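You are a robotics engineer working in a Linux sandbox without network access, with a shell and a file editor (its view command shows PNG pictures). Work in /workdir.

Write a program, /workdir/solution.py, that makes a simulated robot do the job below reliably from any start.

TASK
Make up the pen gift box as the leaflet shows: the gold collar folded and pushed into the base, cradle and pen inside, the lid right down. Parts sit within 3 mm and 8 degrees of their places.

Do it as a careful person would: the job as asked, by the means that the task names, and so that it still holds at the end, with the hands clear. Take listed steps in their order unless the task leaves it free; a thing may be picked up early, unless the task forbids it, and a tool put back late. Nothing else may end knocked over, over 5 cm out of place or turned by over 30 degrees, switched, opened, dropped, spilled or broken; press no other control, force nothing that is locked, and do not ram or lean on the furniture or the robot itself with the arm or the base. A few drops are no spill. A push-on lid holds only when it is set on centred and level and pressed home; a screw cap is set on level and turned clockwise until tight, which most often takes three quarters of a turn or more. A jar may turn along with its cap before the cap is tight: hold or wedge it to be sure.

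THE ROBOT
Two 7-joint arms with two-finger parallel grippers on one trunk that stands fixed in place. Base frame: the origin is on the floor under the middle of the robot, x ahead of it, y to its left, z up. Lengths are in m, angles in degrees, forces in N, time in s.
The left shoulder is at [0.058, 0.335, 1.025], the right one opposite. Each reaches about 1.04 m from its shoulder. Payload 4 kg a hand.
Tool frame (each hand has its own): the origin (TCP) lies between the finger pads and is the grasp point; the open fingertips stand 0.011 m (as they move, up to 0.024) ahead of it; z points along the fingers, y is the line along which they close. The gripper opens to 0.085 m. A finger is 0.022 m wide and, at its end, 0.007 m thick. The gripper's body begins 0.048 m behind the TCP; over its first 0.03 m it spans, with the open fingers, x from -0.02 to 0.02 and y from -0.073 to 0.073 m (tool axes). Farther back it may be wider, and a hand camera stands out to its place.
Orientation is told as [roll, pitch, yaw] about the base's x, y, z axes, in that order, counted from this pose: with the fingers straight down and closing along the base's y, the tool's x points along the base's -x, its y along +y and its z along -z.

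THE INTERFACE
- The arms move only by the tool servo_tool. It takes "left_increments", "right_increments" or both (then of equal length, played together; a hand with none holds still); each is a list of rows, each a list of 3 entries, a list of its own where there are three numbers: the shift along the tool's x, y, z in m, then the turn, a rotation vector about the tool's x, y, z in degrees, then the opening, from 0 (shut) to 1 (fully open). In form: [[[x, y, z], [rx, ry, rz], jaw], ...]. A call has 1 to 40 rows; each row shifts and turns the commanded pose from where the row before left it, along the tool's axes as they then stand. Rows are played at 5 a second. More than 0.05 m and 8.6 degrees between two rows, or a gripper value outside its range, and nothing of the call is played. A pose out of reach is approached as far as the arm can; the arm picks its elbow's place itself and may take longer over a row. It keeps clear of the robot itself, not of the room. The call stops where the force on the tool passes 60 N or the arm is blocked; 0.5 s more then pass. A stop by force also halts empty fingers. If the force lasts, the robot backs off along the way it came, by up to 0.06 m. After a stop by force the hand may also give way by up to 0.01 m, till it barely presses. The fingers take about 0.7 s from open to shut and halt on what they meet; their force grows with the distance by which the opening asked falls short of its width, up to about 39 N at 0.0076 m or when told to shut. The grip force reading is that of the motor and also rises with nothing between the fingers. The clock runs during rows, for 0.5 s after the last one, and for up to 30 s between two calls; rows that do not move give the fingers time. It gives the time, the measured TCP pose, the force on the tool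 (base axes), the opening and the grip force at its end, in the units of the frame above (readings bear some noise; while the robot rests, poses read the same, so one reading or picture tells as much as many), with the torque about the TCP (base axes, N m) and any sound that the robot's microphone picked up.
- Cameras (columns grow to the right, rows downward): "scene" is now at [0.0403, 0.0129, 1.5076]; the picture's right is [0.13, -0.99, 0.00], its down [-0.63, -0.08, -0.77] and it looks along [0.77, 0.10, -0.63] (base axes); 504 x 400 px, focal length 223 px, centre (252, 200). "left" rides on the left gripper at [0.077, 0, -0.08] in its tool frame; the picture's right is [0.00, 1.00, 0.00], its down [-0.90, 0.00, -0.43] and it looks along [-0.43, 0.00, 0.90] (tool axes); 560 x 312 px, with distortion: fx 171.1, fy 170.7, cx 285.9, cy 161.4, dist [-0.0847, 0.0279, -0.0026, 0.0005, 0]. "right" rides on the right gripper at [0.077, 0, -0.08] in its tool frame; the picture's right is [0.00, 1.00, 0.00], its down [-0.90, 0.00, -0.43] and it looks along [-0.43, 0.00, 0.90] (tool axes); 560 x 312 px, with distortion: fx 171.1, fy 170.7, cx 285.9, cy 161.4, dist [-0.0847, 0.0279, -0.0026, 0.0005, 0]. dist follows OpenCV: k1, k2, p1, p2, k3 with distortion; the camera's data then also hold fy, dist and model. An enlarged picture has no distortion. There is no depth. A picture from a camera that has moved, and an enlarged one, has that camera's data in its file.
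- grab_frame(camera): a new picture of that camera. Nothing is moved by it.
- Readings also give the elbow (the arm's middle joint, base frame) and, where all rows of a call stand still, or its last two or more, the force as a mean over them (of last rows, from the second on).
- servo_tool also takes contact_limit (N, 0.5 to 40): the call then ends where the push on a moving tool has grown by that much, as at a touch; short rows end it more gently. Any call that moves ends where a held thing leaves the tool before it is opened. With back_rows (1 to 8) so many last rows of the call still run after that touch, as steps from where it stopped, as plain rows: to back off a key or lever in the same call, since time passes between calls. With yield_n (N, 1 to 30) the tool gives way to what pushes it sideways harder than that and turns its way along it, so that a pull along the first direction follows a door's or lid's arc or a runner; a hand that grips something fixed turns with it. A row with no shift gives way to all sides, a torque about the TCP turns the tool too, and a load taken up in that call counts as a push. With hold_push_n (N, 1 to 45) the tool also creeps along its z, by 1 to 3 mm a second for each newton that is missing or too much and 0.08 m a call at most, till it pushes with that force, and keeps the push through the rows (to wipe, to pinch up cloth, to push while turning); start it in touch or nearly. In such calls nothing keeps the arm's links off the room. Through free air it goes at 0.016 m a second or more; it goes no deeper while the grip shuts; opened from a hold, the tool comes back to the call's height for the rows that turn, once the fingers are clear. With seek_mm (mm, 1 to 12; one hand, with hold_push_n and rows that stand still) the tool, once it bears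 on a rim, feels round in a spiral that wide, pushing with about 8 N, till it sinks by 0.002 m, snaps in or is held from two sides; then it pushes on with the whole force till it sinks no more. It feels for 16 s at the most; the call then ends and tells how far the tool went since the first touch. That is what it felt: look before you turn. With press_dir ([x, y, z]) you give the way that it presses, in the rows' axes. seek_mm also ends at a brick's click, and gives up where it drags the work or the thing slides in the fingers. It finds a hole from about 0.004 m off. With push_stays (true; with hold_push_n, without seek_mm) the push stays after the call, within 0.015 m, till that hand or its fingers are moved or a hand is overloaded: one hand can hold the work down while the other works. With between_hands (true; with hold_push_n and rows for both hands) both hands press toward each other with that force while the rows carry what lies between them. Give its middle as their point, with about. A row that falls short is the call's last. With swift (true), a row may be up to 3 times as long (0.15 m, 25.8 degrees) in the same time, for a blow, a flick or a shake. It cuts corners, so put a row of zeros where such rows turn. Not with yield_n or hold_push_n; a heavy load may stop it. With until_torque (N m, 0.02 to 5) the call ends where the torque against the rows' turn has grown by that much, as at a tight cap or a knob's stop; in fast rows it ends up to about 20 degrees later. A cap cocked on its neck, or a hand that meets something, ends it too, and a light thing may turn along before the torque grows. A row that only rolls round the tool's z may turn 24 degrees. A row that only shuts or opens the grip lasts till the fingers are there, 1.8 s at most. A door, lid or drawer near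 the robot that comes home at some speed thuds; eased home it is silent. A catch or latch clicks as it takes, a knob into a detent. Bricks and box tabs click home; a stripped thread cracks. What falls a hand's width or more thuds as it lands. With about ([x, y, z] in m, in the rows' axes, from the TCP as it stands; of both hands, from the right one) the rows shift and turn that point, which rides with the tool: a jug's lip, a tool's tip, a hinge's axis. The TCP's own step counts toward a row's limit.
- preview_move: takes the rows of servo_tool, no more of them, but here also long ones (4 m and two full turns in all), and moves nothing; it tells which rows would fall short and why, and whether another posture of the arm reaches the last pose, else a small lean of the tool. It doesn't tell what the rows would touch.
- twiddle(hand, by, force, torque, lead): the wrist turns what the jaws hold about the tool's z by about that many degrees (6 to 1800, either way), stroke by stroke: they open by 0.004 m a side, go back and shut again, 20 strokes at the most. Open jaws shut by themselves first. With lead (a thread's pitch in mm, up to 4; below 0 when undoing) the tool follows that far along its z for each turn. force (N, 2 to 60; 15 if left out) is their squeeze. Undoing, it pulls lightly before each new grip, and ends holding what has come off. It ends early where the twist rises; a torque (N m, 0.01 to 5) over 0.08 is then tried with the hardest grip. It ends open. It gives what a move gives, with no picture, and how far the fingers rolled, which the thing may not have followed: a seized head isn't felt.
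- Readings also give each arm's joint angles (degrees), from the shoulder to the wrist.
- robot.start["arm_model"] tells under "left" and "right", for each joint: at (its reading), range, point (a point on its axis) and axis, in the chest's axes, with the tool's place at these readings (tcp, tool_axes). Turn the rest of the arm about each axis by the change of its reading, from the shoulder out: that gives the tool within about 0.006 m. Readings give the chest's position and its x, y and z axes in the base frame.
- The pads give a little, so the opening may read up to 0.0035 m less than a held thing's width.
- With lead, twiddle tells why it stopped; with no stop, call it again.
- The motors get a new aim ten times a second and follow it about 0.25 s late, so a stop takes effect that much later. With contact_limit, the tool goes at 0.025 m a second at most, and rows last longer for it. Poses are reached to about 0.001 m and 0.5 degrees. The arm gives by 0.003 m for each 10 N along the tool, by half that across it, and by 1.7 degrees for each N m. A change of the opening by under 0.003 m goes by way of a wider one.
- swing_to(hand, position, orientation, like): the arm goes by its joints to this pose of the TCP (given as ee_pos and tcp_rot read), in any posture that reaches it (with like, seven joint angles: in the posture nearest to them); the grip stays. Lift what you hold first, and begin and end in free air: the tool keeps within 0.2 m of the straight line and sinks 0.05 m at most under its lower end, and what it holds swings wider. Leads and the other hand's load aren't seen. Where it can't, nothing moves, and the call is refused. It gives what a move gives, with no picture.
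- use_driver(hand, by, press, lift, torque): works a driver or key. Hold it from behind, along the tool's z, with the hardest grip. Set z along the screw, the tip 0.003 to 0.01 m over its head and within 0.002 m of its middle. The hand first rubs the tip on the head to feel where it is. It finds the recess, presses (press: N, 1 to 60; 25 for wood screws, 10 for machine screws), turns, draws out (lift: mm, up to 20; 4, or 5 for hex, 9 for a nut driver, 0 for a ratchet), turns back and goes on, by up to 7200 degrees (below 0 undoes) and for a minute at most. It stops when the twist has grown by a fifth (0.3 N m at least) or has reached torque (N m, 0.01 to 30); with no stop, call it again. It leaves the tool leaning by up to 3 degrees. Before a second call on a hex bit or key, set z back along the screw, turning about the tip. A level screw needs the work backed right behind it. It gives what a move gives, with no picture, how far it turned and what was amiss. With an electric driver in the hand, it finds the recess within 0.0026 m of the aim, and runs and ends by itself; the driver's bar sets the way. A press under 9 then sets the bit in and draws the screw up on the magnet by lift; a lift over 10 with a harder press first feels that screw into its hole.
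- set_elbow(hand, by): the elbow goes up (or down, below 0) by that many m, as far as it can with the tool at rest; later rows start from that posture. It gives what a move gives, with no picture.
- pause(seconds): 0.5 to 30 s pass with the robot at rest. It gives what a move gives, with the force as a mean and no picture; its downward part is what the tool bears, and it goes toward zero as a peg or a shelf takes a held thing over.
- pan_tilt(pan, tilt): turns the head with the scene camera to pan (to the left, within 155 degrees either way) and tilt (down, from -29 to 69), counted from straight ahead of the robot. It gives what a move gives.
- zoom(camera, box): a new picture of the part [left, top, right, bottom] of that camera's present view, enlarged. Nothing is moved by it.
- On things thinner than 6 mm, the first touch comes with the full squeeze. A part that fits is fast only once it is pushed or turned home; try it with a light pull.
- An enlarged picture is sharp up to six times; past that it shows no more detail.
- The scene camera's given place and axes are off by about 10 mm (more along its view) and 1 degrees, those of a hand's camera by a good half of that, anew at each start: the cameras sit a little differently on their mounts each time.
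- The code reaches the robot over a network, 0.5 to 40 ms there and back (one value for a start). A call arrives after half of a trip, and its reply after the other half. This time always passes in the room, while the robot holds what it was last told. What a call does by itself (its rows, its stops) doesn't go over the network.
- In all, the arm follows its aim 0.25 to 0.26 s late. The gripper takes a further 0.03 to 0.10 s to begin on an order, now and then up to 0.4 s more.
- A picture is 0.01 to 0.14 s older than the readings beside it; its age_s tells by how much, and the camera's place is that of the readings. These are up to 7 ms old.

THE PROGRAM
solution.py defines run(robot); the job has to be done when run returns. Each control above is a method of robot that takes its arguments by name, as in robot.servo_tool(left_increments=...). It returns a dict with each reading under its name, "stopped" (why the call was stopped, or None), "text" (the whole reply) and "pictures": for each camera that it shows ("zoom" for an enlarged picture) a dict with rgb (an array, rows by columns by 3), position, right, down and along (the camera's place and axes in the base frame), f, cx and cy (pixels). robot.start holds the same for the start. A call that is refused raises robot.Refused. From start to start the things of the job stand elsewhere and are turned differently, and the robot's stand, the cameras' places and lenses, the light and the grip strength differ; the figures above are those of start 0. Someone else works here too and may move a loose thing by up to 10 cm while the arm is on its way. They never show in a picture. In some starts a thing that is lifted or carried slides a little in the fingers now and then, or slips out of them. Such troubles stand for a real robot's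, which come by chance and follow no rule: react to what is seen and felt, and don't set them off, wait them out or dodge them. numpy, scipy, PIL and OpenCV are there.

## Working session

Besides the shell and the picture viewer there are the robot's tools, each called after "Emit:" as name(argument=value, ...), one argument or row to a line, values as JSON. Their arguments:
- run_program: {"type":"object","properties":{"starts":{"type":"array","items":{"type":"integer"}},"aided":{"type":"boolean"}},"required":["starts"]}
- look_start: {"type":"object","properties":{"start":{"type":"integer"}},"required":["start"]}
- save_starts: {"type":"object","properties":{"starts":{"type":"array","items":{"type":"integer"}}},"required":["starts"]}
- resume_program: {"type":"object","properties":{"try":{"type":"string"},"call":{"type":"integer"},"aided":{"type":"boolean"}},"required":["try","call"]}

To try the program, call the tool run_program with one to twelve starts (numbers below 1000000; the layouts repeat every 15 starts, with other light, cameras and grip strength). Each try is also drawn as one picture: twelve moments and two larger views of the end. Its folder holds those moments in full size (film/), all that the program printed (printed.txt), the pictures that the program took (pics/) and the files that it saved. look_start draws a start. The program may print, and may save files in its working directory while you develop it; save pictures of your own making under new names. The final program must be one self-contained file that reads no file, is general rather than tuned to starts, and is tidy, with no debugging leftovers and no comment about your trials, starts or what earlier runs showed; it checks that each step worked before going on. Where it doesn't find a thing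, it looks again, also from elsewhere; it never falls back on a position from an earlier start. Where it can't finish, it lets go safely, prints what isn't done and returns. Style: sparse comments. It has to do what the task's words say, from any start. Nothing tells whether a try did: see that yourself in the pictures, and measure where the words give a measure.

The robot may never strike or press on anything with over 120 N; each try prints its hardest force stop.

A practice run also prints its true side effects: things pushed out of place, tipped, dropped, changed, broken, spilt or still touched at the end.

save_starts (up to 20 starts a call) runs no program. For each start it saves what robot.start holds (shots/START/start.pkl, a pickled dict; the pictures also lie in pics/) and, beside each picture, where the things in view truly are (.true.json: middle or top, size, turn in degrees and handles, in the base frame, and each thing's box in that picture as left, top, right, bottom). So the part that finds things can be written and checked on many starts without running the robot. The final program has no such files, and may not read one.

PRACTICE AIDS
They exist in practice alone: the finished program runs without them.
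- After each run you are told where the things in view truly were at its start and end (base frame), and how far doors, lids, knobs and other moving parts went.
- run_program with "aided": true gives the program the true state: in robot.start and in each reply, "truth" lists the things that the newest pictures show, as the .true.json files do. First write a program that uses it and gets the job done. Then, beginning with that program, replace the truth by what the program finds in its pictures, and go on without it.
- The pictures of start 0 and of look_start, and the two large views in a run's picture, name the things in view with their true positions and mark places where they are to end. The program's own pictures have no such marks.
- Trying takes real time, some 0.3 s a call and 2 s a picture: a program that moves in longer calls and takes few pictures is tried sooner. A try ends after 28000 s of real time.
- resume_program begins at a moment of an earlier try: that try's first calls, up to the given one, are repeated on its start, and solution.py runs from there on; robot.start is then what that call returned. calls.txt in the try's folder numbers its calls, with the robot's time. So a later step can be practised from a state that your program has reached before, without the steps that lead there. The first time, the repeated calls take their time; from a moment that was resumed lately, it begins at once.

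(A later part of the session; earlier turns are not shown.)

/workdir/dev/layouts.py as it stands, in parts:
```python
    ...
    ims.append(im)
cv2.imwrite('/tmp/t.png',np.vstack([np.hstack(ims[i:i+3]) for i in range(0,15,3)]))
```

```bash
cd /workdir; cat dev/model.py | cut -c1-1800; cat runs/010_start1/pics/163_zoom.json; echo; cat shots/1/pics/000_left.json; python3 - <<'EOF'
import pickle
for s in range(15):
    st=pickle.load(open(f'shots/{s}/start.pkl','rb'))
    print(s, st['chest position'], st['left_ee_pos'], st['left_tcp_rot'], st['right_ee_pos'], st['right_tcp_rot'], st['left_joint angles'][6], st['right_joint angles'][6])
print(st.keys(), st['pictures']['left'].keys(), st['chest axes'])
EOF
```

```text
MODEL = {'left': {'at': [-8.16, 21.22, -29.22, 84.83, 10.47, 76.67, 158.2], 'range': [[-175.0, 175.0], [-126.0, 126.0], [-175.0, 175.0], [2.0, 145.0], [-175.0, 175.0], [-117.0, 117.0], [-175.0, 175.0]], 'point': [[0.06, 0.33, -0.1284], [0.0592, 0.3353, 0.0], [0.1337, 0.3524, 0.1961], [0.207, 0.3573, 0.3934], [0.3932, 0.276, 0.3464], [0.4888, 0.2376, 0.322], [0.4888, 0.2374, 0.1546]], 'axis': [[0.0, 0.0, -1.0], [-0.142, 0.9899, 0.0], [0.3582, 0.0514, 0.9322], [0.3266, 0.9285, -0.1767], [0.9034, -0.3616, -0.2305], [0.3717, 0.9284, 0.0001], [0.0001, 0.0001, -1.0]], 'slides': [False, False, False, False, False, False, False], 'tcp': [0.4888, 0.2374, 0.0125], 'tool_axes': [[-1.0, 0.0004, -0.0001], [0.0004, 1.0, 0.0001], [0.0001, 0.0001, -1.0]]}, 'right': {'at': [-5.63, 32.21, -44.78, 76.3, 22.46, 80.27, 141.63], 'range': [[-175.0, 175.0], [-126.0, 126.0], [-175.0, 175.0], [2.0, 145.0], [-175.0, 175.0], [-117.0, 117.0], [-175.0, 175.0]], 'point': [[0.06, -0.33, -0.1284], [0.0595, -0.3354, 0.0], [0.1705, -0.3527, 0.178], [0.2787, -0.3588, 0.3584], [0.4366, -0.2265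, 0.3259], [0.5184, -0.1616, 0.3082], [0.5187, -0.1615, 0.1408]], 'axis': [[0.0, 0.0, 1.0], [0.0981, 0.9952, 0.0], [-0.5305, 0.0523, -0.8461], [-0.5234, 0.7649, 0.3755], [-0.7735, -0.6114, 0.1672], [-0.6203, 0.7844, -0.0013], [-0.0022, 0.0, 1.0]], 'slides': [False, False, False, False, False, False, False], 'tcp': [0.519, -0.1615, -0.0013], 'tool_axes': [[-1.0, 0.0005, -0.0022], [0.0005, 1.0, 0.0], [0.0022, 0.0, -1.0]]}}
{"position": [0.6342, -0.0202, 0.9058], "right": [-0.0101, -1.0, 0.0045], "down": [-0.9001, 0.0109, 0.4356], "along": [-0.4357, 0.0004, -0.9001], "f": 915.4, "cx": 634.4, "cy": 97.9, "age_s": 0.115}
{"position": [0.4117, 0.2374, 1.1167], "right": [0.003, 1.0, 0.0009], "down": [0.9028, -0.003, 0.4301], "along": [0.4301, -0.0005, -0.9028], "f": 171.1, "cx": 285.9, "cy": 161.4, "fy": 170.7, "dist": [-0.0847, 0.0279, -0.0026, 0.0005, 0], "model": "radial", "age_s": 0.113}0 [-0.0, 0.0, 1.025] [0.4904, 0.234, 0.9887] [0.0, 0.0, 0.0] [0.4375, -0.1416, 1.0603] [0.1, 0.0, -0.1] 143.6 141.3
1 [-0.0001, 0.0001, 1.0249] [0.489, 0.2371, 1.0374] [0.0, 0.0, 0.0] [0.5189, -0.1617, 1.0234] [0.0, -0.1, -0.1] 158.2 141.6
2 [-0.0001, -0.0001, 1.0247] [0.4867, 0.2419, 1.0589] [0.0, 0.0, 0.0] [0.4506, -0.0913, 1.0765] [0.0, 0.0, -0.1] 135.7 141.6
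3 [0.0001, 0.0, 1.0248] [0.4287, 0.166, 1.0628] [0.0, 0.0, 0.0] [0.4728, -0.2682, 1.0541] [0.0, 0.0, -0.1] 140.6 138.8
4 [0.0002, 0.0001, 1.0249] [0.5341, 0.3288, 0.9799] [0.0, 0.0, -0.1] [0.5165, -0.1686, 0.9784] [0.0, 0.0, -0.1] -161.6 139.5
5 [-0.0, 0.0001, 1.0246] [0.4915, 0.2317, 1.0008] [0.0, 0.0, 0.0] [0.5062, -0.1974, 1.0503] [0.0, -0.1, -0.1] 153.8 144.9
6 [0.0, 0.0002, 1.0248] [0.5338, 0.4516, 1.0447] [0.0, 0.0, -0.1] [0.5316, -0.1126, 1.0049] [0.1, 0.0, -0.1] -145.4 140.8
7 [0.0002, 0.0001, 1.0248] [0.4437, 0.1202, 1.0722] [0.0, 0.0, 0.0] [0.4668, -0.2784, 1.0412] [0.0, -0.1, -0.1] 142.0 136.9
8 [0.0001, -0.0001, 1.0248] [0.5319, 0.1104, 0.9845] [0.0, 0.0, 0.0] [0.5646, -0.4572, 0.9915] [0.0, 0.0, 0.0] 141.8 -143.5
9 [-0.0001, 0.0002, 1.0247] [0.4779, 0.2586, 1.0051] [0.1, 0.0, 0.0] [0.5041, -0.2029, 1.0214] [0.0, 0.0, 0.0] 145.4 142.5
10 [-0.0, 0.0001, 1.0249] [0.4924, 0.2296, 1.0349] [0.0, 0.0, 0.0] [0.4923, -0.2313, 1.0648] [0.0, -0.1, -0.1] 158.0 140.5
11 [0.0, -0.0001, 1.0247] [0.5054, 0.371, 0.9817] [0.0, 0.0, -0.1] [0.5124, -0.1807, 0.9802] [0.0, 0.0, -0.1] -157.9 140.6
12 [0.0001, 0.0, 1.0249] [0.5221, 0.151, 0.9846] [0.0, 0.0, 0.0] [0.4771, -0.26, 1.0094] [0.0, 0.0, 0.0] 146.4 149.1
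13 [0.0002, -0.0002, 1.0248] [0.4925, 0.2304, 1.0076] [0.0, -0.1, 0.0] [0.5121, -0.1815, 1.0064] [0.0, 0.0, 0.0] 147.6 142.7
14 [0.0, 0.0002, 1.0248] [0.5198, 0.1578, 1.0372] [-0.1, 0.0, -0.1] [0.5436, -0.3129, 0.979] [0.0, 0.0, -0.1] 142.1 149.2
dict_keys(['stopped', 'text', 'clock', 'left_ee_pos', 'left_tcp_rot', 'left_ft_force', 'left_torque', 'left_width', 'left_gripper_force', 'left_joint angles', 'left_elbow', 'right_ee_pos', 'right_tcp_rot', 'right_ft_force', 'right_torque', 'right_width', 'right_gripper_force', 'right_joint angles', 'right_elbow', 'chest position', 'chest axes', 'head pan, tilt', 'pictures', 'arm_model']) dict_keys(['position', 'right', 'down', 'along', 'f', 'cx', 'cy', 'fy', 'dist', 'model', 'age_s', 'rgb']) [[1.0, -0.0004, 0.0], [0.0004, 1.0, 0.0], [0.0, 0.0, 1.0]]
```

```bash
mkdir -p /workdir/dev/src; cd /workdir/dev/src; cat > 10_geom.py <<'EOF'
"""Makes up the pen gift box: collar folded into the base, cradle and pen inside, lid on."""
import cv2
import numpy as np
from scipy.spatial.transform import Rotation

X, Y, Z = np.eye(3)
OPEN = 0.085
CAMERA_AT = np.array([0.077, 0.0, -0.08])
CAMERA_AXES = np.array([[0.0, 1.0, 0.0], [-0.902, 0.0, -0.431], [-0.431, 0.0, 0.902]]).T


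class Setback(Exception):
    """A step did not work out; the table has to be looked at again."""


def unit(v):
    return np.asarray(v, float) / np.linalg.norm(v)


def cos(degrees):
    return np.cos(np.radians(degrees))


def sin(degrees):
    return np.sin(np.radians(degrees))


def wrap(degrees, period=360):
    return (degrees + period / 2) % period - period / 2


def heading(degrees):
    return np.array([cos(degrees), sin(degrees), 0.0])


def bearing(v):
    return np.degrees(np.arctan2(v[1], v[0]))


def spin(degrees):
    """Rotation matrix of a rotation vector in degrees."""
    return cv2.Rodrigues(np.radians(np.asarray(degrees, float)))[0]


def turn_of(R):
    return Rotation.from_matrix(R).as_rotvec(degrees=True)


def frame(z, x):
    z = unit(z)
    x = unit(x - z * (z @ x))
    return np.c_[x, np.cross(z, x), z]


def downward(azimuth, tilt=0.0):
    """Tool pointing down, camera toward the azimuth, fingers leaning that way by the tilt."""
    return frame(heading(azimuth) * sin(tilt) - Z * cos(tilt), heading(azimuth))


def fingertip(gap):
    """How far the fingertips stand ahead of the TCP at an opening."""
    return np.interp(gap, [0, 0.02, 0.04, 0.058, 0.072, OPEN], [0.0237, 0.0235, 0.022, 0.0188, 0.015, 0.011])


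EOF
cat > 20_arm.py <<'EOF'
class Chain:
    """Kinematics of one arm, with the last joint unlimited."""

    def __init__(self, model, chest):
        self.zero = np.radians(model['at'])
        self.low, self.high = np.radians(model['range']).T
        self.low[6], self.high[6] = -np.inf, np.inf
        self.points = np.array(model['point']) + chest
        self.axes = np.array([unit(a) for a in model['axis']])
        self.tcp, self.tool = np.array(model['tcp']) + chest, np.array(model['tool_axes']).T

    def forward(self, q):
        R, t, points, axes = np.eye(3), np.zeros(3), [], []
        turns = Rotation.from_rotvec(self.axes * (q - self.zero)[:, None]).as_matrix()
        for point, axis, turn in zip(self.points, self.axes, turns):
            points.append(R @ point + t)
            axes.append(R @ axis)
            t, R = t + R @ (point - turn @ point), R @ turn
        return R @ self.tcp + t, R @ self.tool, np.array(points), np.array(axes)

    def inverse(self, p, R, q):
        for _ in range(25):
            at, tool, points, axes = self.forward(q)
            error = np.r_[p - at, 0.3 * np.radians(turn_of(R @ tool.T))]
            if np.linalg.norm(error) < 0.002:
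                break
            J = np.r_[np.cross(axes, at - points).T, 0.3 * axes.T]
            for _ in range(2):
                step = J.T @ np.linalg.solve(J @ J.T + 1e-4 * np.eye(6), error)
                J[:, (q + step > self.high) | (q + step < self.low)] = 0
            q = np.clip(q + step * 0.3 / max(0.3, np.abs(step).max()), self.low, self.high)
        return q


class Arm:
    """One arm. p, R and gap are its commanded position, axes and opening."""
    WRIST, REACH, FOLDED = 0.3095, 0.722, 0.27

    def __init__(self, rig, name):
        self.rig, self.name = rig, name
        self.side = 1 if name == 'left' else -1
        self.chain = Chain(rig.now['arm_model'][name], np.array(rig.now['chest position']))
        self.shoulder = self.chain.points[1]
        self.gap, self.holding = OPEN, False
        self.sync()

    def read(self, key):
        return np.array(self.rig.now[f'{self.name}_{key}'], float)

    @property
    def pos(self):
        return self.read('ee_pos')

    @property
    def axes(self):
        return Rotation.from_euler('xyz', self.read('tcp_rot'), degrees=True).as_matrix() @ np.diag([-1.0, 1.0, -1.0])

    @property
    def width(self):
        return float(self.read('width'))

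    @property
    def force(self):
        return self.read('ft_force')

    def sync(self):
        self.p, self.R = self.pos, self.axes

    def spare_reach(self, p, R):
        span = np.linalg.norm(p - self.WRIST * R[:, 2] - self.shoulder)
        return min(self.REACH - span, span - self.FOLDED)

    def within_reach(self, p, R):
        """The position moved level toward the shoulder until the arm reaches it."""
        inward = p - self.WRIST * R[:, 2] - self.shoulder
        level = np.hypot(*inward[:2])
        most = np.sqrt(max(self.REACH ** 2 - inward[2] ** 2, 0.1))
        return p - unit(inward * [1, 1, 0]) * max(0.0, level - most)

    def rows(self, poses):
        rows, (p, R) = [], (self.p, self.R)
        for p1, R1, gap in poses:
            rows.append([(R.T @ (p1 - p)).tolist(), turn_of(R.T @ R1).tolist(), float(np.clip(gap / OPEN, 0, 1))])
            p, R = p1, R1
        return rows

    def line(self, p=None, R=None, gap=None, step=0.04, rows=1):
        """Poses along a straight move from the commanded pose."""
        shift = np.zeros(3) if p is None else p - self.p
        turn = np.zeros(3) if R is None else turn_of(R @ self.R.T)
        widen = 0.0 if gap is None else gap - self.gap
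        n = int(np.ceil(max(rows, np.linalg.norm(shift) / step - 1e-6, np.linalg.norm(turn) / 8)))
        return [(self.p + shift * t, spin(turn * t) @ self.R, self.gap + widen * t) for t in np.arange(1, n + 1) / n]

    def move(self, p=None, R=None, gap=None, step=0.04, rows=1):
        self.rig.play({self: self.line(p, R, gap, step, rows)})

    def touch(self, p, limit, step=0.003):
        """Moves toward p and tells whether something was met on the way."""
        return self.rig.play({self: self.line(p, step=step)}, contact_limit=limit)

    def settle(self, tolerance=0.0006, tries=3):
        """Makes up for the arm's own error at the commanded pose."""
        p, R = self.p, self.R
        for _ in range(tries):
            if np.linalg.norm(self.pos - p) < tolerance and np.linalg.norm(turn_of(self.axes @ R.T)) < 0.35:
                break
            self.sync()
            self.move(p, R, rows=2)

    def sweep(self, p, R):
        """Poses to p, R that turn about the vertical the way round that the wrist allows."""
        x, y, z, w = Rotation.from_matrix(R @ self.R.T).as_quat()
        yaw = wrap(2 * np.degrees(np.arctan2(z, w)))
        lean = turn_of(spin(-yaw * Z) @ R @ self.R.T)

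        def pose(t, yaw):
            axes = spin(yaw * t * Z) @ spin(lean * t) @ self.R
            return self.within_reach(self.p + (p - self.p) * t, axes), axes, self.gap

        def wrist_strain(yaw):
            q, worst = np.radians(self.read('joint angles')), 0.0
            for t in np.linspace(0, 1, 3 + int(abs(yaw) / 30))[1:]:
                q = self.chain.inverse(*pose(t, yaw)[:2], q)
                worst = max(worst, abs(np.degrees(q[6])))
            return worst

        if wrist_strain(yaw) > 172:
            yaw = min(yaw, yaw - np.copysign(360, yaw), key=wrist_strain)
        n = int(max(np.linalg.norm(p - self.p) / 0.035, np.hypot(yaw, np.linalg.norm(lean)) / 8)) + 1
        return [pose(t, yaw) for t in np.arange(1, n + 1) / n]

    def travel(self, p, R, gap=None):
        self.gap = self.gap if gap is None else gap
        poses = self.sweep(p, R)
        self.rig.play({self: poses + poses[-1:]})


class Rig:
    """The robot with its latest readings."""

    def __init__(self, robot):
        self.robot, self.now = robot, dict(robot.start)
        self.left, self.right = self.arms = Arm(self, 'left'), Arm(self, 'right')

    def call(self, tool, **arguments):
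        try:
            reply = getattr(self.robot, tool)(**arguments)
        except self.robot.Refused as refusal:
            raise Setback(f'{tool} was refused: {refusal}')
        self.now.update(reply)
        return reply

    def other(self, arm):
        return self.right if arm is self.left else self.left

    def play(self, ways, **options):
        """Plays equally long lists of poses, one for each arm. True if an asked-for touch ended it."""
        repeats = 0
        while all(ways.values()):
            rows = {f'{arm.name}_increments': arm.rows(way[:40]) for arm, way in ways.items()}
            reply = self.call('servo_tool', **rows, **options)
            why = reply['stopped'] or next((key for key in reply if 'out of reach' in key), None)
            for arm, way in ways.items():
                arm.p, arm.R, arm.gap = way[:40][-1]
            if not why:
                ways = {arm: way[40:] for arm, way in ways.items()}
                continue
            for arm in ways:
                arm.sync()
            if 'as much as was asked' in why:
                return True
            repeats += 1
            if 'left the tool' not in why or any(arm.holding for arm in ways) or repeats > 2:
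                raise Setback(why)
            arm, way = next(iter(ways.items()))
            near = int(np.argmin([np.linalg.norm(p - arm.p) + 0.003 * np.linalg.norm(turn_of(R @ arm.R.T)) for p, R, _ in way]))
            ways = {arm: way[near:] for arm, way in ways.items()}
        return False


EOF
cat > ../collect.py <<'EOF'
import pickle
def run(robot):
    rig = Rig(robot); T = {}; out = []
    def note(r):
        for o in r.get('truth') or []: T[o['name']] = o
    note(robot.start)
    def keep(tag, cam, r, key):
        note(r); pic = dict(r['pictures'][key]); out.append(dict(tag=tag, cam=cam, pic=pic, truth=dict(T), now={k: v for k, v in rig.now.items() if k not in ('pictures', 'truth', 'text')})); return pic
    def zoom(tag, arm, pts):
        pos = arm.pos+arm.axes@CAMERA_AT; A = arm.axes@CAMERA_AXES
        c = (np.array(pts)-pos)@A; uv = c[:, :2]/c[:, 2:]*171+[286, 161]
        lo, hi = uv.min(0), uv.max(0); mid = (lo+hi)/2; hw = min(279, max((hi-lo)[0]/2, (hi-lo)[1]/2*560/312)); hh = hw*312/560
        mid = np.clip(mid, [hw, hh], [560-hw, 312-hh])
        return keep(tag, arm.name, rig.call('zoom', camera=arm.name, box=[int(mid[0]-hw), int(mid[1]-hh), int(mid[0]+hw), int(mid[1]+hh)]), 'zoom')
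    def corners(o, m, size=None):
        a, b = size or o['size'][:2]; u = heading(o['yaw']); v = heading(o['yaw']+90)
        return [np.array(o['centre'])+i*u*(a/2+m)+j*v*(b/2+m) for i in (-1, 1) for j in (-1, 1)]
    def park(arm): return np.array([0.45, 0.5*arm.side, 1.0]), downward(0, 0)
    for arm in rig.arms: arm.travel(*park(arm))
    rig.call('pan_tilt', pan=0, tilt=49)
    keep('scene', 'scene', rig.call('grab_frame', camera='scene'), 'scene')
    keep('scenez', 'scene', rig.call('zoom', camera='scene', box=[122, 97, 382, 303]), 'zoom')
    def view(arm, target, az, tilt, dist):
        R = downward(az, tilt); cam = target-dist*R@[-sin(14), 0, cos(14)]
        arm.travel(arm.within_reach(cam-R@CAMERA_AT, R), R)
    o = T['gold card collar']; c = np.array(o['centre'])
    for arm in rig.arms:
        a0 = bearing(c-arm.shoulder)
        for az, tilt, d in [(0, 10, 0.30), (70, 30, 0.21), (0, 40, 0.2), (-70, 30, 0.21), (-20, 0, 0.19)]:
            view(arm, c, a0+az*arm.side, tilt, d)
            zoom('calib', arm, corners(o, 0.03, (0.23, 0.116)))
        keep('wide', arm.name, rig.call('grab_frame', camera=arm.name), arm.name)
        for name in ['pen box base', 'velvet pen cradle'] if arm.side > 0 else ['pen box lid', 'lacquer pen', 'pen rest']:
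            t = T[name]; p = np.array(t['centre']); a0 = bearing(p-arm.shoulder)
            for da in [0, 60] if name != 'pen rest' else [0]:
                view(arm, p, a0+wrap(t['yaw']+da-a0, 180), 25, 0.19)
                zoom(name.split()[-1], arm, corners(t, 0.03))
        arm.travel(*park(arm))
    pickle.dump(out, open('data.pkl', 'wb'))
EOF
cd /workdir; cat dev/src/10_geom.py dev/src/20_arm.py dev/collect.py > solution.py
```

```text
(no output)
```

Emit:
run_program(
  starts=[0,3,6,7,9,12,5,2],
  aided=true,
)

```text
start 0: the program ran to its end; ended at 90 s after 47 calls; force stops 0; side effects: none; picture: runs/012_start0/film.png
truly, at the start (base frame, m): pen box base middle [0.802, 0.118, 0.752], turned 177.0 degrees; gold card collar middle [0.627, 0.102, 0.753], turned -102.0 degrees; velvet pen cradle middle [0.744, 0.383, 0.751], turned 143.0 degrees; lacquer pen middle [0.565, -0.086, 0.746], turned 129.0 degrees; pen box lid middle [0.849, -0.25, 0.75], turned 36.0 degrees; gold card collar front wall middle [0.586, 0.111, 0.753], turned to -0.0 degrees (shut 90.0, open 0.0); gold card collar left wall middle [0.648, 0.198, 0.753], turned to -0.0 degrees (shut 90.0, open 0.0); gold card collar back wall middle [0.668, 0.093, 0.753], turned to -0.0 degrees (shut 90.0, open 0.0); gold card collar right wall middle [0.605, 0.006, 0.753], turned to -0.0 degrees (shut 90.0, open 0.0); pen rest middle [0.65, -0.2, 0.745], turned -90.0 degrees
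truly, at the end (base frame, m): pen box base middle [0.802, 0.118, 0.752], turned 177.0 degrees; gold card collar middle [0.627, 0.102, 0.753], turned -102.0 degrees; velvet pen cradle middle [0.744, 0.383, 0.751], turned 143.0 degrees; lacquer pen middle [0.565, -0.086, 0.746], turned 129.0 degrees; pen box lid middle [0.849, -0.25, 0.75], turned 36.0 degrees; gold card collar left wall middle [0.648, 0.198, 0.753], turned to -0.0 degrees (shut 90.0, open 0.0); pen rest middle [0.65, -0.2, 0.745], turned -90.0 degrees
truly, parts that move: gold card collar front wall turns from 90 (shut) to 0 (open) degrees: -0 at the start, -0 to -0 on the way, -0 at the end; gold card collar left wall turns from 90 (shut) to 0 (open) degrees: -0 at the start, -0 to -0 on the way, -0 at the end; gold card collar back wall turns from 90 (shut) to 0 (open) degrees: -0 at the start, -0 to -0 on the way, -0 at the end; gold card collar right wall turns from 90 (shut) to 0 (open) degrees: -0 at the start, -0 to -0 on the way, -0 at the end

start 3: the program ran to its end; ended at 100 s after 47 calls; force stops 0; side effects: none; picture: runs/012_start3/film.png
truly, at the start (base frame, m): pen box base middle [0.832, 0.013, 0.752], turned 120.0 degrees; gold card collar middle [0.684, -0.04, 0.753], turned -106.0 degrees; velvet pen cradle middle [0.768, 0.297, 0.751], turned 122.0 degrees; lacquer pen middle [0.568, -0.2, 0.751], turned -85.0 degrees; pen box lid middle [0.787, -0.297, 0.75], turned 130.0 degrees; pen rest middle [0.568, -0.2, 0.745], turned -85.0 degrees; gold card collar right wall middle [0.656, -0.135, 0.753], turned to -0.0 degrees (shut 90.0, open 0.0); gold card collar front wall middle [0.644, -0.028, 0.753], turned to -0.0 degrees (shut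 90.0, open 0.0); gold card collar left wall middle [0.711, 0.055, 0.753], turned to -0.0 degrees (shut 90.0, open 0.0); gold card collar back wall middle [0.724, -0.052, 0.753], turned to -0.0 degrees (shut 90.0, open 0.0)
truly, at the end (base frame, m): pen box base middle [0.832, 0.013, 0.752], turned 120.0 degrees; gold card collar middle [0.684, -0.04, 0.753], turned -106.0 degrees; velvet pen cradle middle [0.768, 0.297, 0.751], turned 122.0 degrees; lacquer pen middle [0.568, -0.2, 0.751], turned -85.0 degrees; pen box lid middle [0.787, -0.297, 0.75], turned 130.0 degrees; pen rest middle [0.568, -0.2, 0.745], turned -85.0 degrees
truly, parts that move: gold card collar right wall turns from 90 (shut) to 0 (open) degrees: -0 at the start, -0 to -0 on the way, -0 at the end; gold card collar front wall turns from 90 (shut) to 0 (open) degrees: -0 at the start, -0 to -0 on the way, -0 at the end; gold card collar left wall turns from 90 (shut) to 0 (open) degrees: -0 at the start, -0 to -0 on the way, -0 at the end; gold card collar back wall turns from 90 (shut) to 0 (open) degrees: -0 at the start, -0 to -0 on the way, -0 at the end

start 6: the program ran to its end; ended at 76 s after 47 calls; force stops 0; side effects: none; picture: runs/012_start6/film.png
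truly, at the start (base frame, m): pen box base middle [0.826, 0.268, 0.752], turned -91.0 degrees; gold card collar middle [0.607, 0.186, 0.753], turned -80.0 degrees; velvet pen cradle middle [0.702, 0.377, 0.751], turned -85.0 degrees; lacquer pen middle [0.584, -0.06, 0.746], turned -105.0 degrees; pen box lid middle [0.726, 0.076, 0.75], turned -84.0 degrees; pen rest middle [0.65, -0.1, 0.745], turned -90.0 degrees; gold card collar right wall middle [0.623, 0.089, 0.753], turned to -0.0 degrees (shut 90.0, open 0.0); gold card collar left wall middle [0.59, 0.284, 0.753], turned to -0.0 degrees (shut 90.0, open 0.0); gold card collar front wall middle [0.565, 0.179, 0.753], turned to -0.0 degrees (shut 90.0, open 0.0); gold card collar back wall middle [0.648, 0.194, 0.753], turned to -0.0 degrees (shut 90.0, open 0.0)
truly, at the end (base frame, m): pen box base middle [0.826, 0.268, 0.752], turned -91.0 degrees; gold card collar middle [0.607, 0.186, 0.753], turned -80.0 degrees; velvet pen cradle middle [0.702, 0.377, 0.751], turned -85.0 degrees; lacquer pen middle [0.584, -0.06, 0.746], turned -105.0 degrees; pen box lid middle [0.726, 0.076, 0.75], turned -84.0 degrees; gold card collar left wall middle [0.59, 0.284, 0.753], turned to -0.0 degrees (shut 90.0, open 0.0); gold card collar front wall middle [0.565, 0.179, 0.753], turned to -0.0 degrees (shut 90.0, open 0.0); gold card collar back wall middle [0.648, 0.194, 0.753], turned to -0.0 degrees (shut 90.0, open 0.0)
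truly, parts that move: gold card collar right wall turns from 90 (shut) to 0 (open) degrees: -0 at the start, -0 to -0 on the way, -0 at the end; gold card collar left wall turns from 90 (shut) to 0 (open) degrees: -0 at the start, -0 to -0 on the way, -0 at the end; gold card collar front wall turns from 90 (shut) to 0 (open) degrees: -0 at the start, -0 to -0 on the way, -0 at the end; gold card collar back wall turns from 90 (shut) to 0 (open) degrees: -0 at the start, -0 to -0 on the way, -0 at the end

start 7: the program ran to its end; ended at 101 s after 48 calls; force stops 0; side effects: none; picture: runs/012_start7/film.png
truly, at the start (base frame, m): pen box base middle [0.783, 0.039, 0.752], turned -86.0 degrees; gold card collar middle [0.637, -0.064, 0.753], turned -80.0 degrees; velvet pen cradle middle [0.756, 0.229, 0.751], turned -119.0 degrees; lacquer pen middle [0.594, -0.321, 0.749], turned -17.0 degrees; pen box lid middle [0.843, -0.19, 0.75], turned -99.0 degrees; pen rest middle [0.634, -0.32, 0.745], turned -82.0 degrees; gold card collar right wall middle [0.655, -0.161, 0.753], turned to -0.0 degrees (shut 90.0, open 0.0); gold card collar left wall middle [0.62, 0.033, 0.753], turned to -0.0 degrees (shut 90.0, open 0.0); gold card collar front wall middle [0.596, -0.071, 0.753], turned to -0.0 degrees (shut 90.0, open 0.0); gold card collar back wall middle [0.679, -0.056, 0.753], turned to -0.0 degrees (shut 90.0, open 0.0)
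truly, at the end (base frame, m): pen box base middle [0.783, 0.039, 0.752], turned -86.0 degrees; gold card collar middle [0.637, -0.064, 0.753], turned -80.0 degrees; velvet pen cradle middle [0.756, 0.229, 0.751], turned -119.0 degrees; lacquer pen middle [0.594, -0.321, 0.749], turned -17.0 degrees; pen box lid middle [0.843, -0.19, 0.75], turned -99.0 degrees; pen rest middle [0.634, -0.32, 0.745], turned -82.0 degrees
truly, parts that move: gold card collar right wall turns from 90 (shut) to 0 (open) degrees: -0 at the start, -0 to -0 on the way, -0 at the end; gold card collar left wall turns from 90 (shut) to 0 (open) degrees: -0 at the start, -0 to -0 on the way, -0 at the end; gold card collar front wall turns from 90 (shut) to 0 (open) degrees: -0 at the start, -0 to -0 on the way, -0 at the end; gold card collar back wall turns from 90 (shut) to 0 (open) degrees: -0 at the start, -0 to -0 on the way, -0 at the end

start 9: the program ran to its end; ended at 99 s after 47 calls; force stops 0; side effects: none; picture: runs/012_start9/film.png
truly, at the start (base frame, m): pen box base middle [0.82, -0.001, 0.752], turned 59.0 degrees; gold card collar middle [0.665, 0.096, 0.753], turned -103.0 degrees; velvet pen cradle middle [0.786, 0.313, 0.751], turned 30.0 degrees; lacquer pen middle [0.609, -0.125, 0.75], turned -170.0 degrees; pen box lid middle [0.781, -0.239, 0.75], turned 72.0 degrees; pen rest middle [0.635, -0.108, 0.745], turned -91.0 degrees; gold card collar front wall middle [0.624, 0.106, 0.753], turned to -0.0 degrees (shut 90.0, open 0.0); gold card collar left wall middle [0.688, 0.192, 0.753], turned to -0.0 degrees (shut 90.0, open 0.0); gold card collar right wall middle [0.642, 0.0, 0.753], turned to -0.0 degrees (shut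 90.0, open 0.0); gold card collar back wall middle [0.706, 0.086, 0.753], turned to -0.0 degrees (shut 90.0, open 0.0)
truly, at the end (base frame, m): pen box base middle [0.82, -0.001, 0.752], turned 59.0 degrees; gold card collar middle [0.665, 0.096, 0.753], turned -103.0 degrees; velvet pen cradle middle [0.786, 0.313, 0.751], turned 30.0 degrees; lacquer pen middle [0.609, -0.125, 0.75], turned -170.0 degrees; pen box lid middle [0.781, -0.239, 0.75], turned 72.0 degrees
truly, parts that move: gold card collar front wall turns from 90 (shut) to 0 (open) degrees: -0 at the start, -0 to -0 on the way, -0 at the end; gold card collar left wall turns from 90 (shut) to 0 (open) degrees: -0 at the start, -0 to -0 on the way, -0 at the end; gold card collar right wall turns from 90 (shut) to 0 (open) degrees: -0 at the start, -0 to -0 on the way, -0 at the end; gold card collar back wall turns from 90 (shut) to 0 (open) degrees: -0 at the start, -0 to -0 on the way, -0 at the end

start 12: the program ran to its end; ended at 115 s after 49 calls; force stops 0; side effects: none; picture: runs/012_start12/film.png
truly, at the start (base frame, m): pen box base middle [0.816, -0.023, 0.752], turned 159.0 degrees; gold card collar middle [0.604, 0.068, 0.753], turned -83.0 degrees; velvet pen cradle middle [0.82, 0.154, 0.751], turned -38.0 degrees; lacquer pen middle [0.592, -0.17, 0.749], turned 154.0 degrees; pen box lid middle [0.758, -0.244, 0.75], turned -67.0 degrees; gold card collar left wall middle [0.592, 0.166, 0.753], turned to -0.0 degrees (shut 90.0, open 0.0); gold card collar front wall middle [0.563, 0.063, 0.753], turned to -0.0 degrees (shut 90.0, open 0.0); gold card collar back wall middle [0.646, 0.073, 0.753], turned to -0.0 degrees (shut 90.0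, open 0.0); gold card collar right wall middle [0.616, -0.03, 0.753], turned to -0.0 degrees (shut 90.0, open 0.0); pen rest middle [0.629, -0.181, 0.745], turned -102.0 degrees
truly, at the end (base frame, m): pen box base middle [0.816, -0.023, 0.752], turned 159.0 degrees; gold card collar middle [0.604, 0.068, 0.753], turned -83.0 degrees; velvet pen cradle middle [0.82, 0.154, 0.751], turned -38.0 degrees; lacquer pen middle [0.592, -0.17, 0.749], turned 154.0 degrees; pen box lid middle [0.758, -0.244, 0.75], turned -67.0 degrees; gold card collar left wall middle [0.592, 0.166, 0.753], turned to -0.0 degrees (shut 90.0, open 0.0); pen rest middle [0.629, -0.181, 0.745], turned -102.0 degrees
truly, parts that move: gold card collar left wall turns from 90 (shut) to 0 (open) degrees: -0 at the start, -0 to -0 on the way, -0 at the end; gold card collar front wall turns from 90 (shut) to 0 (open) degrees: -0 at the start, -0 to -0 on the way, -0 at the end; gold card collar back wall turns from 90 (shut) to 0 (open) degrees: -0 at the start, -0 to -0 on the way, -0 at the end; gold card collar right wall turns from 90 (shut) to 0 (open) degrees: -0 at the start, -0 to -0 on the way, -0 at the end

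start 5: the program ran to its end; ended at 97 s after 47 calls; force stops 0; side effects: none; picture: runs/012_start5/film.png
truly, at the start (base frame, m): pen box base middle [0.812, 0.073, 0.752], turned -173.0 degrees; gold card collar middle [0.641, 0.072, 0.753], turned -89.0 degrees; velvet pen cradle middle [0.723, 0.323, 0.751], turned -127.0 degrees; lacquer pen middle [0.542, -0.189, 0.746], turned 88.0 degrees; pen box lid middle [0.835, -0.244, 0.75], turned 94.0 degrees; gold card collar left wall middle [0.64, 0.171, 0.753], turned to -0.0 degrees (shut 90.0, open 0.0); gold card collar front wall middle [0.599, 0.072, 0.753], turned to -0.0 degrees (shut 90.0, open 0.0); pen rest middle [0.618, -0.127, 0.745], turned -78.0 degrees; gold card collar back wall middle [0.683, 0.073, 0.753], turned to -0.0 degrees (shut 90.0, open 0.0); gold card collar right wall middle [0.642, -0.026, 0.753], turned to -0.0 degrees (shut 90.0, open 0.0)
truly, at the end (base frame, m): pen box base middle [0.812, 0.073, 0.752], turned -173.0 degrees; gold card collar middle [0.641, 0.072, 0.753], turned -89.0 degrees; velvet pen cradle middle [0.723, 0.323, 0.751], turned -127.0 degrees; lacquer pen middle [0.542, -0.189, 0.746], turned 88.0 degrees; pen box lid middle [0.835, -0.244, 0.75], turned 94.0 degrees
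truly, parts that move: gold card collar left wall turns from 90 (shut) to 0 (open) degrees: -0 at the start, -0 to -0 on the way, -0 at the end; gold card collar front wall turns from 90 (shut) to 0 (open) degrees: -0 at the start, -0 to -0 on the way, -0 at the end; gold card collar back wall turns from 90 (shut) to 0 (open) degrees: -0 at the start, -0 to -0 on the way, -0 at the end; gold card collar right wall turns from 90 (shut) to 0 (open) degrees: -0 at the start, -0 to -0 on the way, -0 at the end

start 2: the program ran to its end; ended at 81 s after 47 calls; force stops 0; side effects: none; picture: runs/012_start2/film.png
truly, at the start (base frame, m): pen box base middle [0.856, 0.149, 0.752], turned 171.0 degrees; gold card collar middle [0.664, 0.11, 0.753], turned -88.0 degrees; velvet pen cradle middle [0.762, 0.315, 0.751], turned -126.0 degrees; lacquer pen middle [0.657, -0.12, 0.746], turned -118.0 degrees; pen box lid middle [0.848, -0.008, 0.75], turned 45.0 degrees; gold card collar left wall middle [0.661, 0.209, 0.753], turned to -0.0 degrees (shut 90.0, open 0.0); gold card collar front wall middle [0.623, 0.109, 0.753], turned to -0.0 degrees (shut 90.0, open 0.0); gold card collar back wall middle [0.706, 0.112, 0.753], turned to -0.0 degrees (shut 90.0, open 0.0); gold card collar right wall middle [0.668, 0.012, 0.753], turned to -0.0 degrees (shut 90.0, open 0.0); pen rest middle [0.7, -0.15, 0.745], turned -90.0 degrees
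truly, at the end (base frame, m): pen box base middle [0.856, 0.149, 0.752], turned 171.0 degrees; gold card collar middle [0.664, 0.11, 0.753], turned -88.0 degrees; velvet pen cradle middle [0.762, 0.315, 0.751], turned -126.0 degrees; lacquer pen middle [0.657, -0.12, 0.746], turned -118.0 degrees; pen box lid middle [0.848, -0.008, 0.75], turned 45.0 degrees; gold card collar left wall middle [0.661, 0.209, 0.753], turned to -0.0 degrees (shut 90.0, open 0.0)
truly, parts that move: gold card collar left wall turns from 90 (shut) to 0 (open) degrees: -0 at the start, -0 to -0 on the way, -0 at the end; gold card collar front wall turns from 90 (shut) to 0 (open) degrees: -0 at the start, -0 to -0 on the way, -0 at the end; gold card collar back wall turns from 90 (shut) to 0 (open) degrees: -0 at the start, -0 to -0 on the way, -0 at the end; gold card collar right wall turns from 90 (shut) to 0 (open) degrees: -0 at the start, -0 to -0 on the way, -0 at the end
```

```bash
cd /workdir; ls runs; ls runs/012*
```

```text
002_start0
003_start0
004_start0
005_start0
006_start0
007_start0
008_start1
009_start1
010_start1
011_start1
012_start0
012_start12
012_start2
012_start3
012_start5
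012_start6
012_start7
012_start9
runs/012_start0:
calls.txt
data.pkl
film
film.png
pics
printed.txt
solution.py

runs/012_start12:
calls.txt
data.pkl
film
film.png
pics
printed.txt
solution.py

runs/012_start2:
calls.txt
data.pkl
film
film.png
pics
printed.txt
solution.py

runs/012_start3:
calls.txt
data.pkl
film
film.png
pics
printed.txt
solution.py

runs/012_start5:
calls.txt
data.pkl
film
film.png
pics
printed.txt
solution.py

runs/012_start6:
calls.txt
data.pkl
film
film.png
pics
printed.txt
solution.py

runs/012_start7:
calls.txt
data.pkl
film
film.png
pics
printed.txt
solution.py

runs/012_start9:
calls.txt
data.pkl
film
film.png
pics
printed.txt
solution.py
```

```bash
cd /workdir; cat > dev/data.py <<'EOF'
import pickle, glob, numpy as np, cv2
def load(run, s): return pickle.load(open(f'/workdir/runs/{run}_start{s}/data.pkl','rb'))
def sheet(ims, cols, out='/tmp/t.png', scale=1.0, labels=None):
    ims=[cv2.resize(np.ascontiguousarray(i[...,::-1]),None,fx=scale,fy=scale,interpolation=cv2.INTER_AREA if scale<1 else cv2.INTER_CUBIC) for i in ims]
    h=max(i.shape[0] for i in ims); w=max(i.shape[1] for i in ims)
    rows=(len(ims)+cols-1)//cols; S=np.zeros((h*rows,w*cols,3),np.uint8)
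    for k,i in enumerate(ims):
        if labels: cv2.putText(i,str(labels[k]),(3,14),0,0.5,(0,255,255),1)
        S[k//cols*h:k//cols*h+i.shape[0],k%cols*w:k%cols*w+i.shape[1]]=i
    cv2.imwrite(out,S)
EOF
python3 - <<'EOF'
from dev.data import *
S=[0,3,6,7,9,12,5,2]
sheet([load('012',s)[1]['pic']['rgb'][40:360] for s in S],3,labels=S)
D=load('012',9)
sheet([d['pic']['rgb'] for d in D[2:]],4,'/tmp/t2.png',0.75,[d['tag']+d['cam'] for d in D[2:]])
EOF
```

```text
(no output)
```

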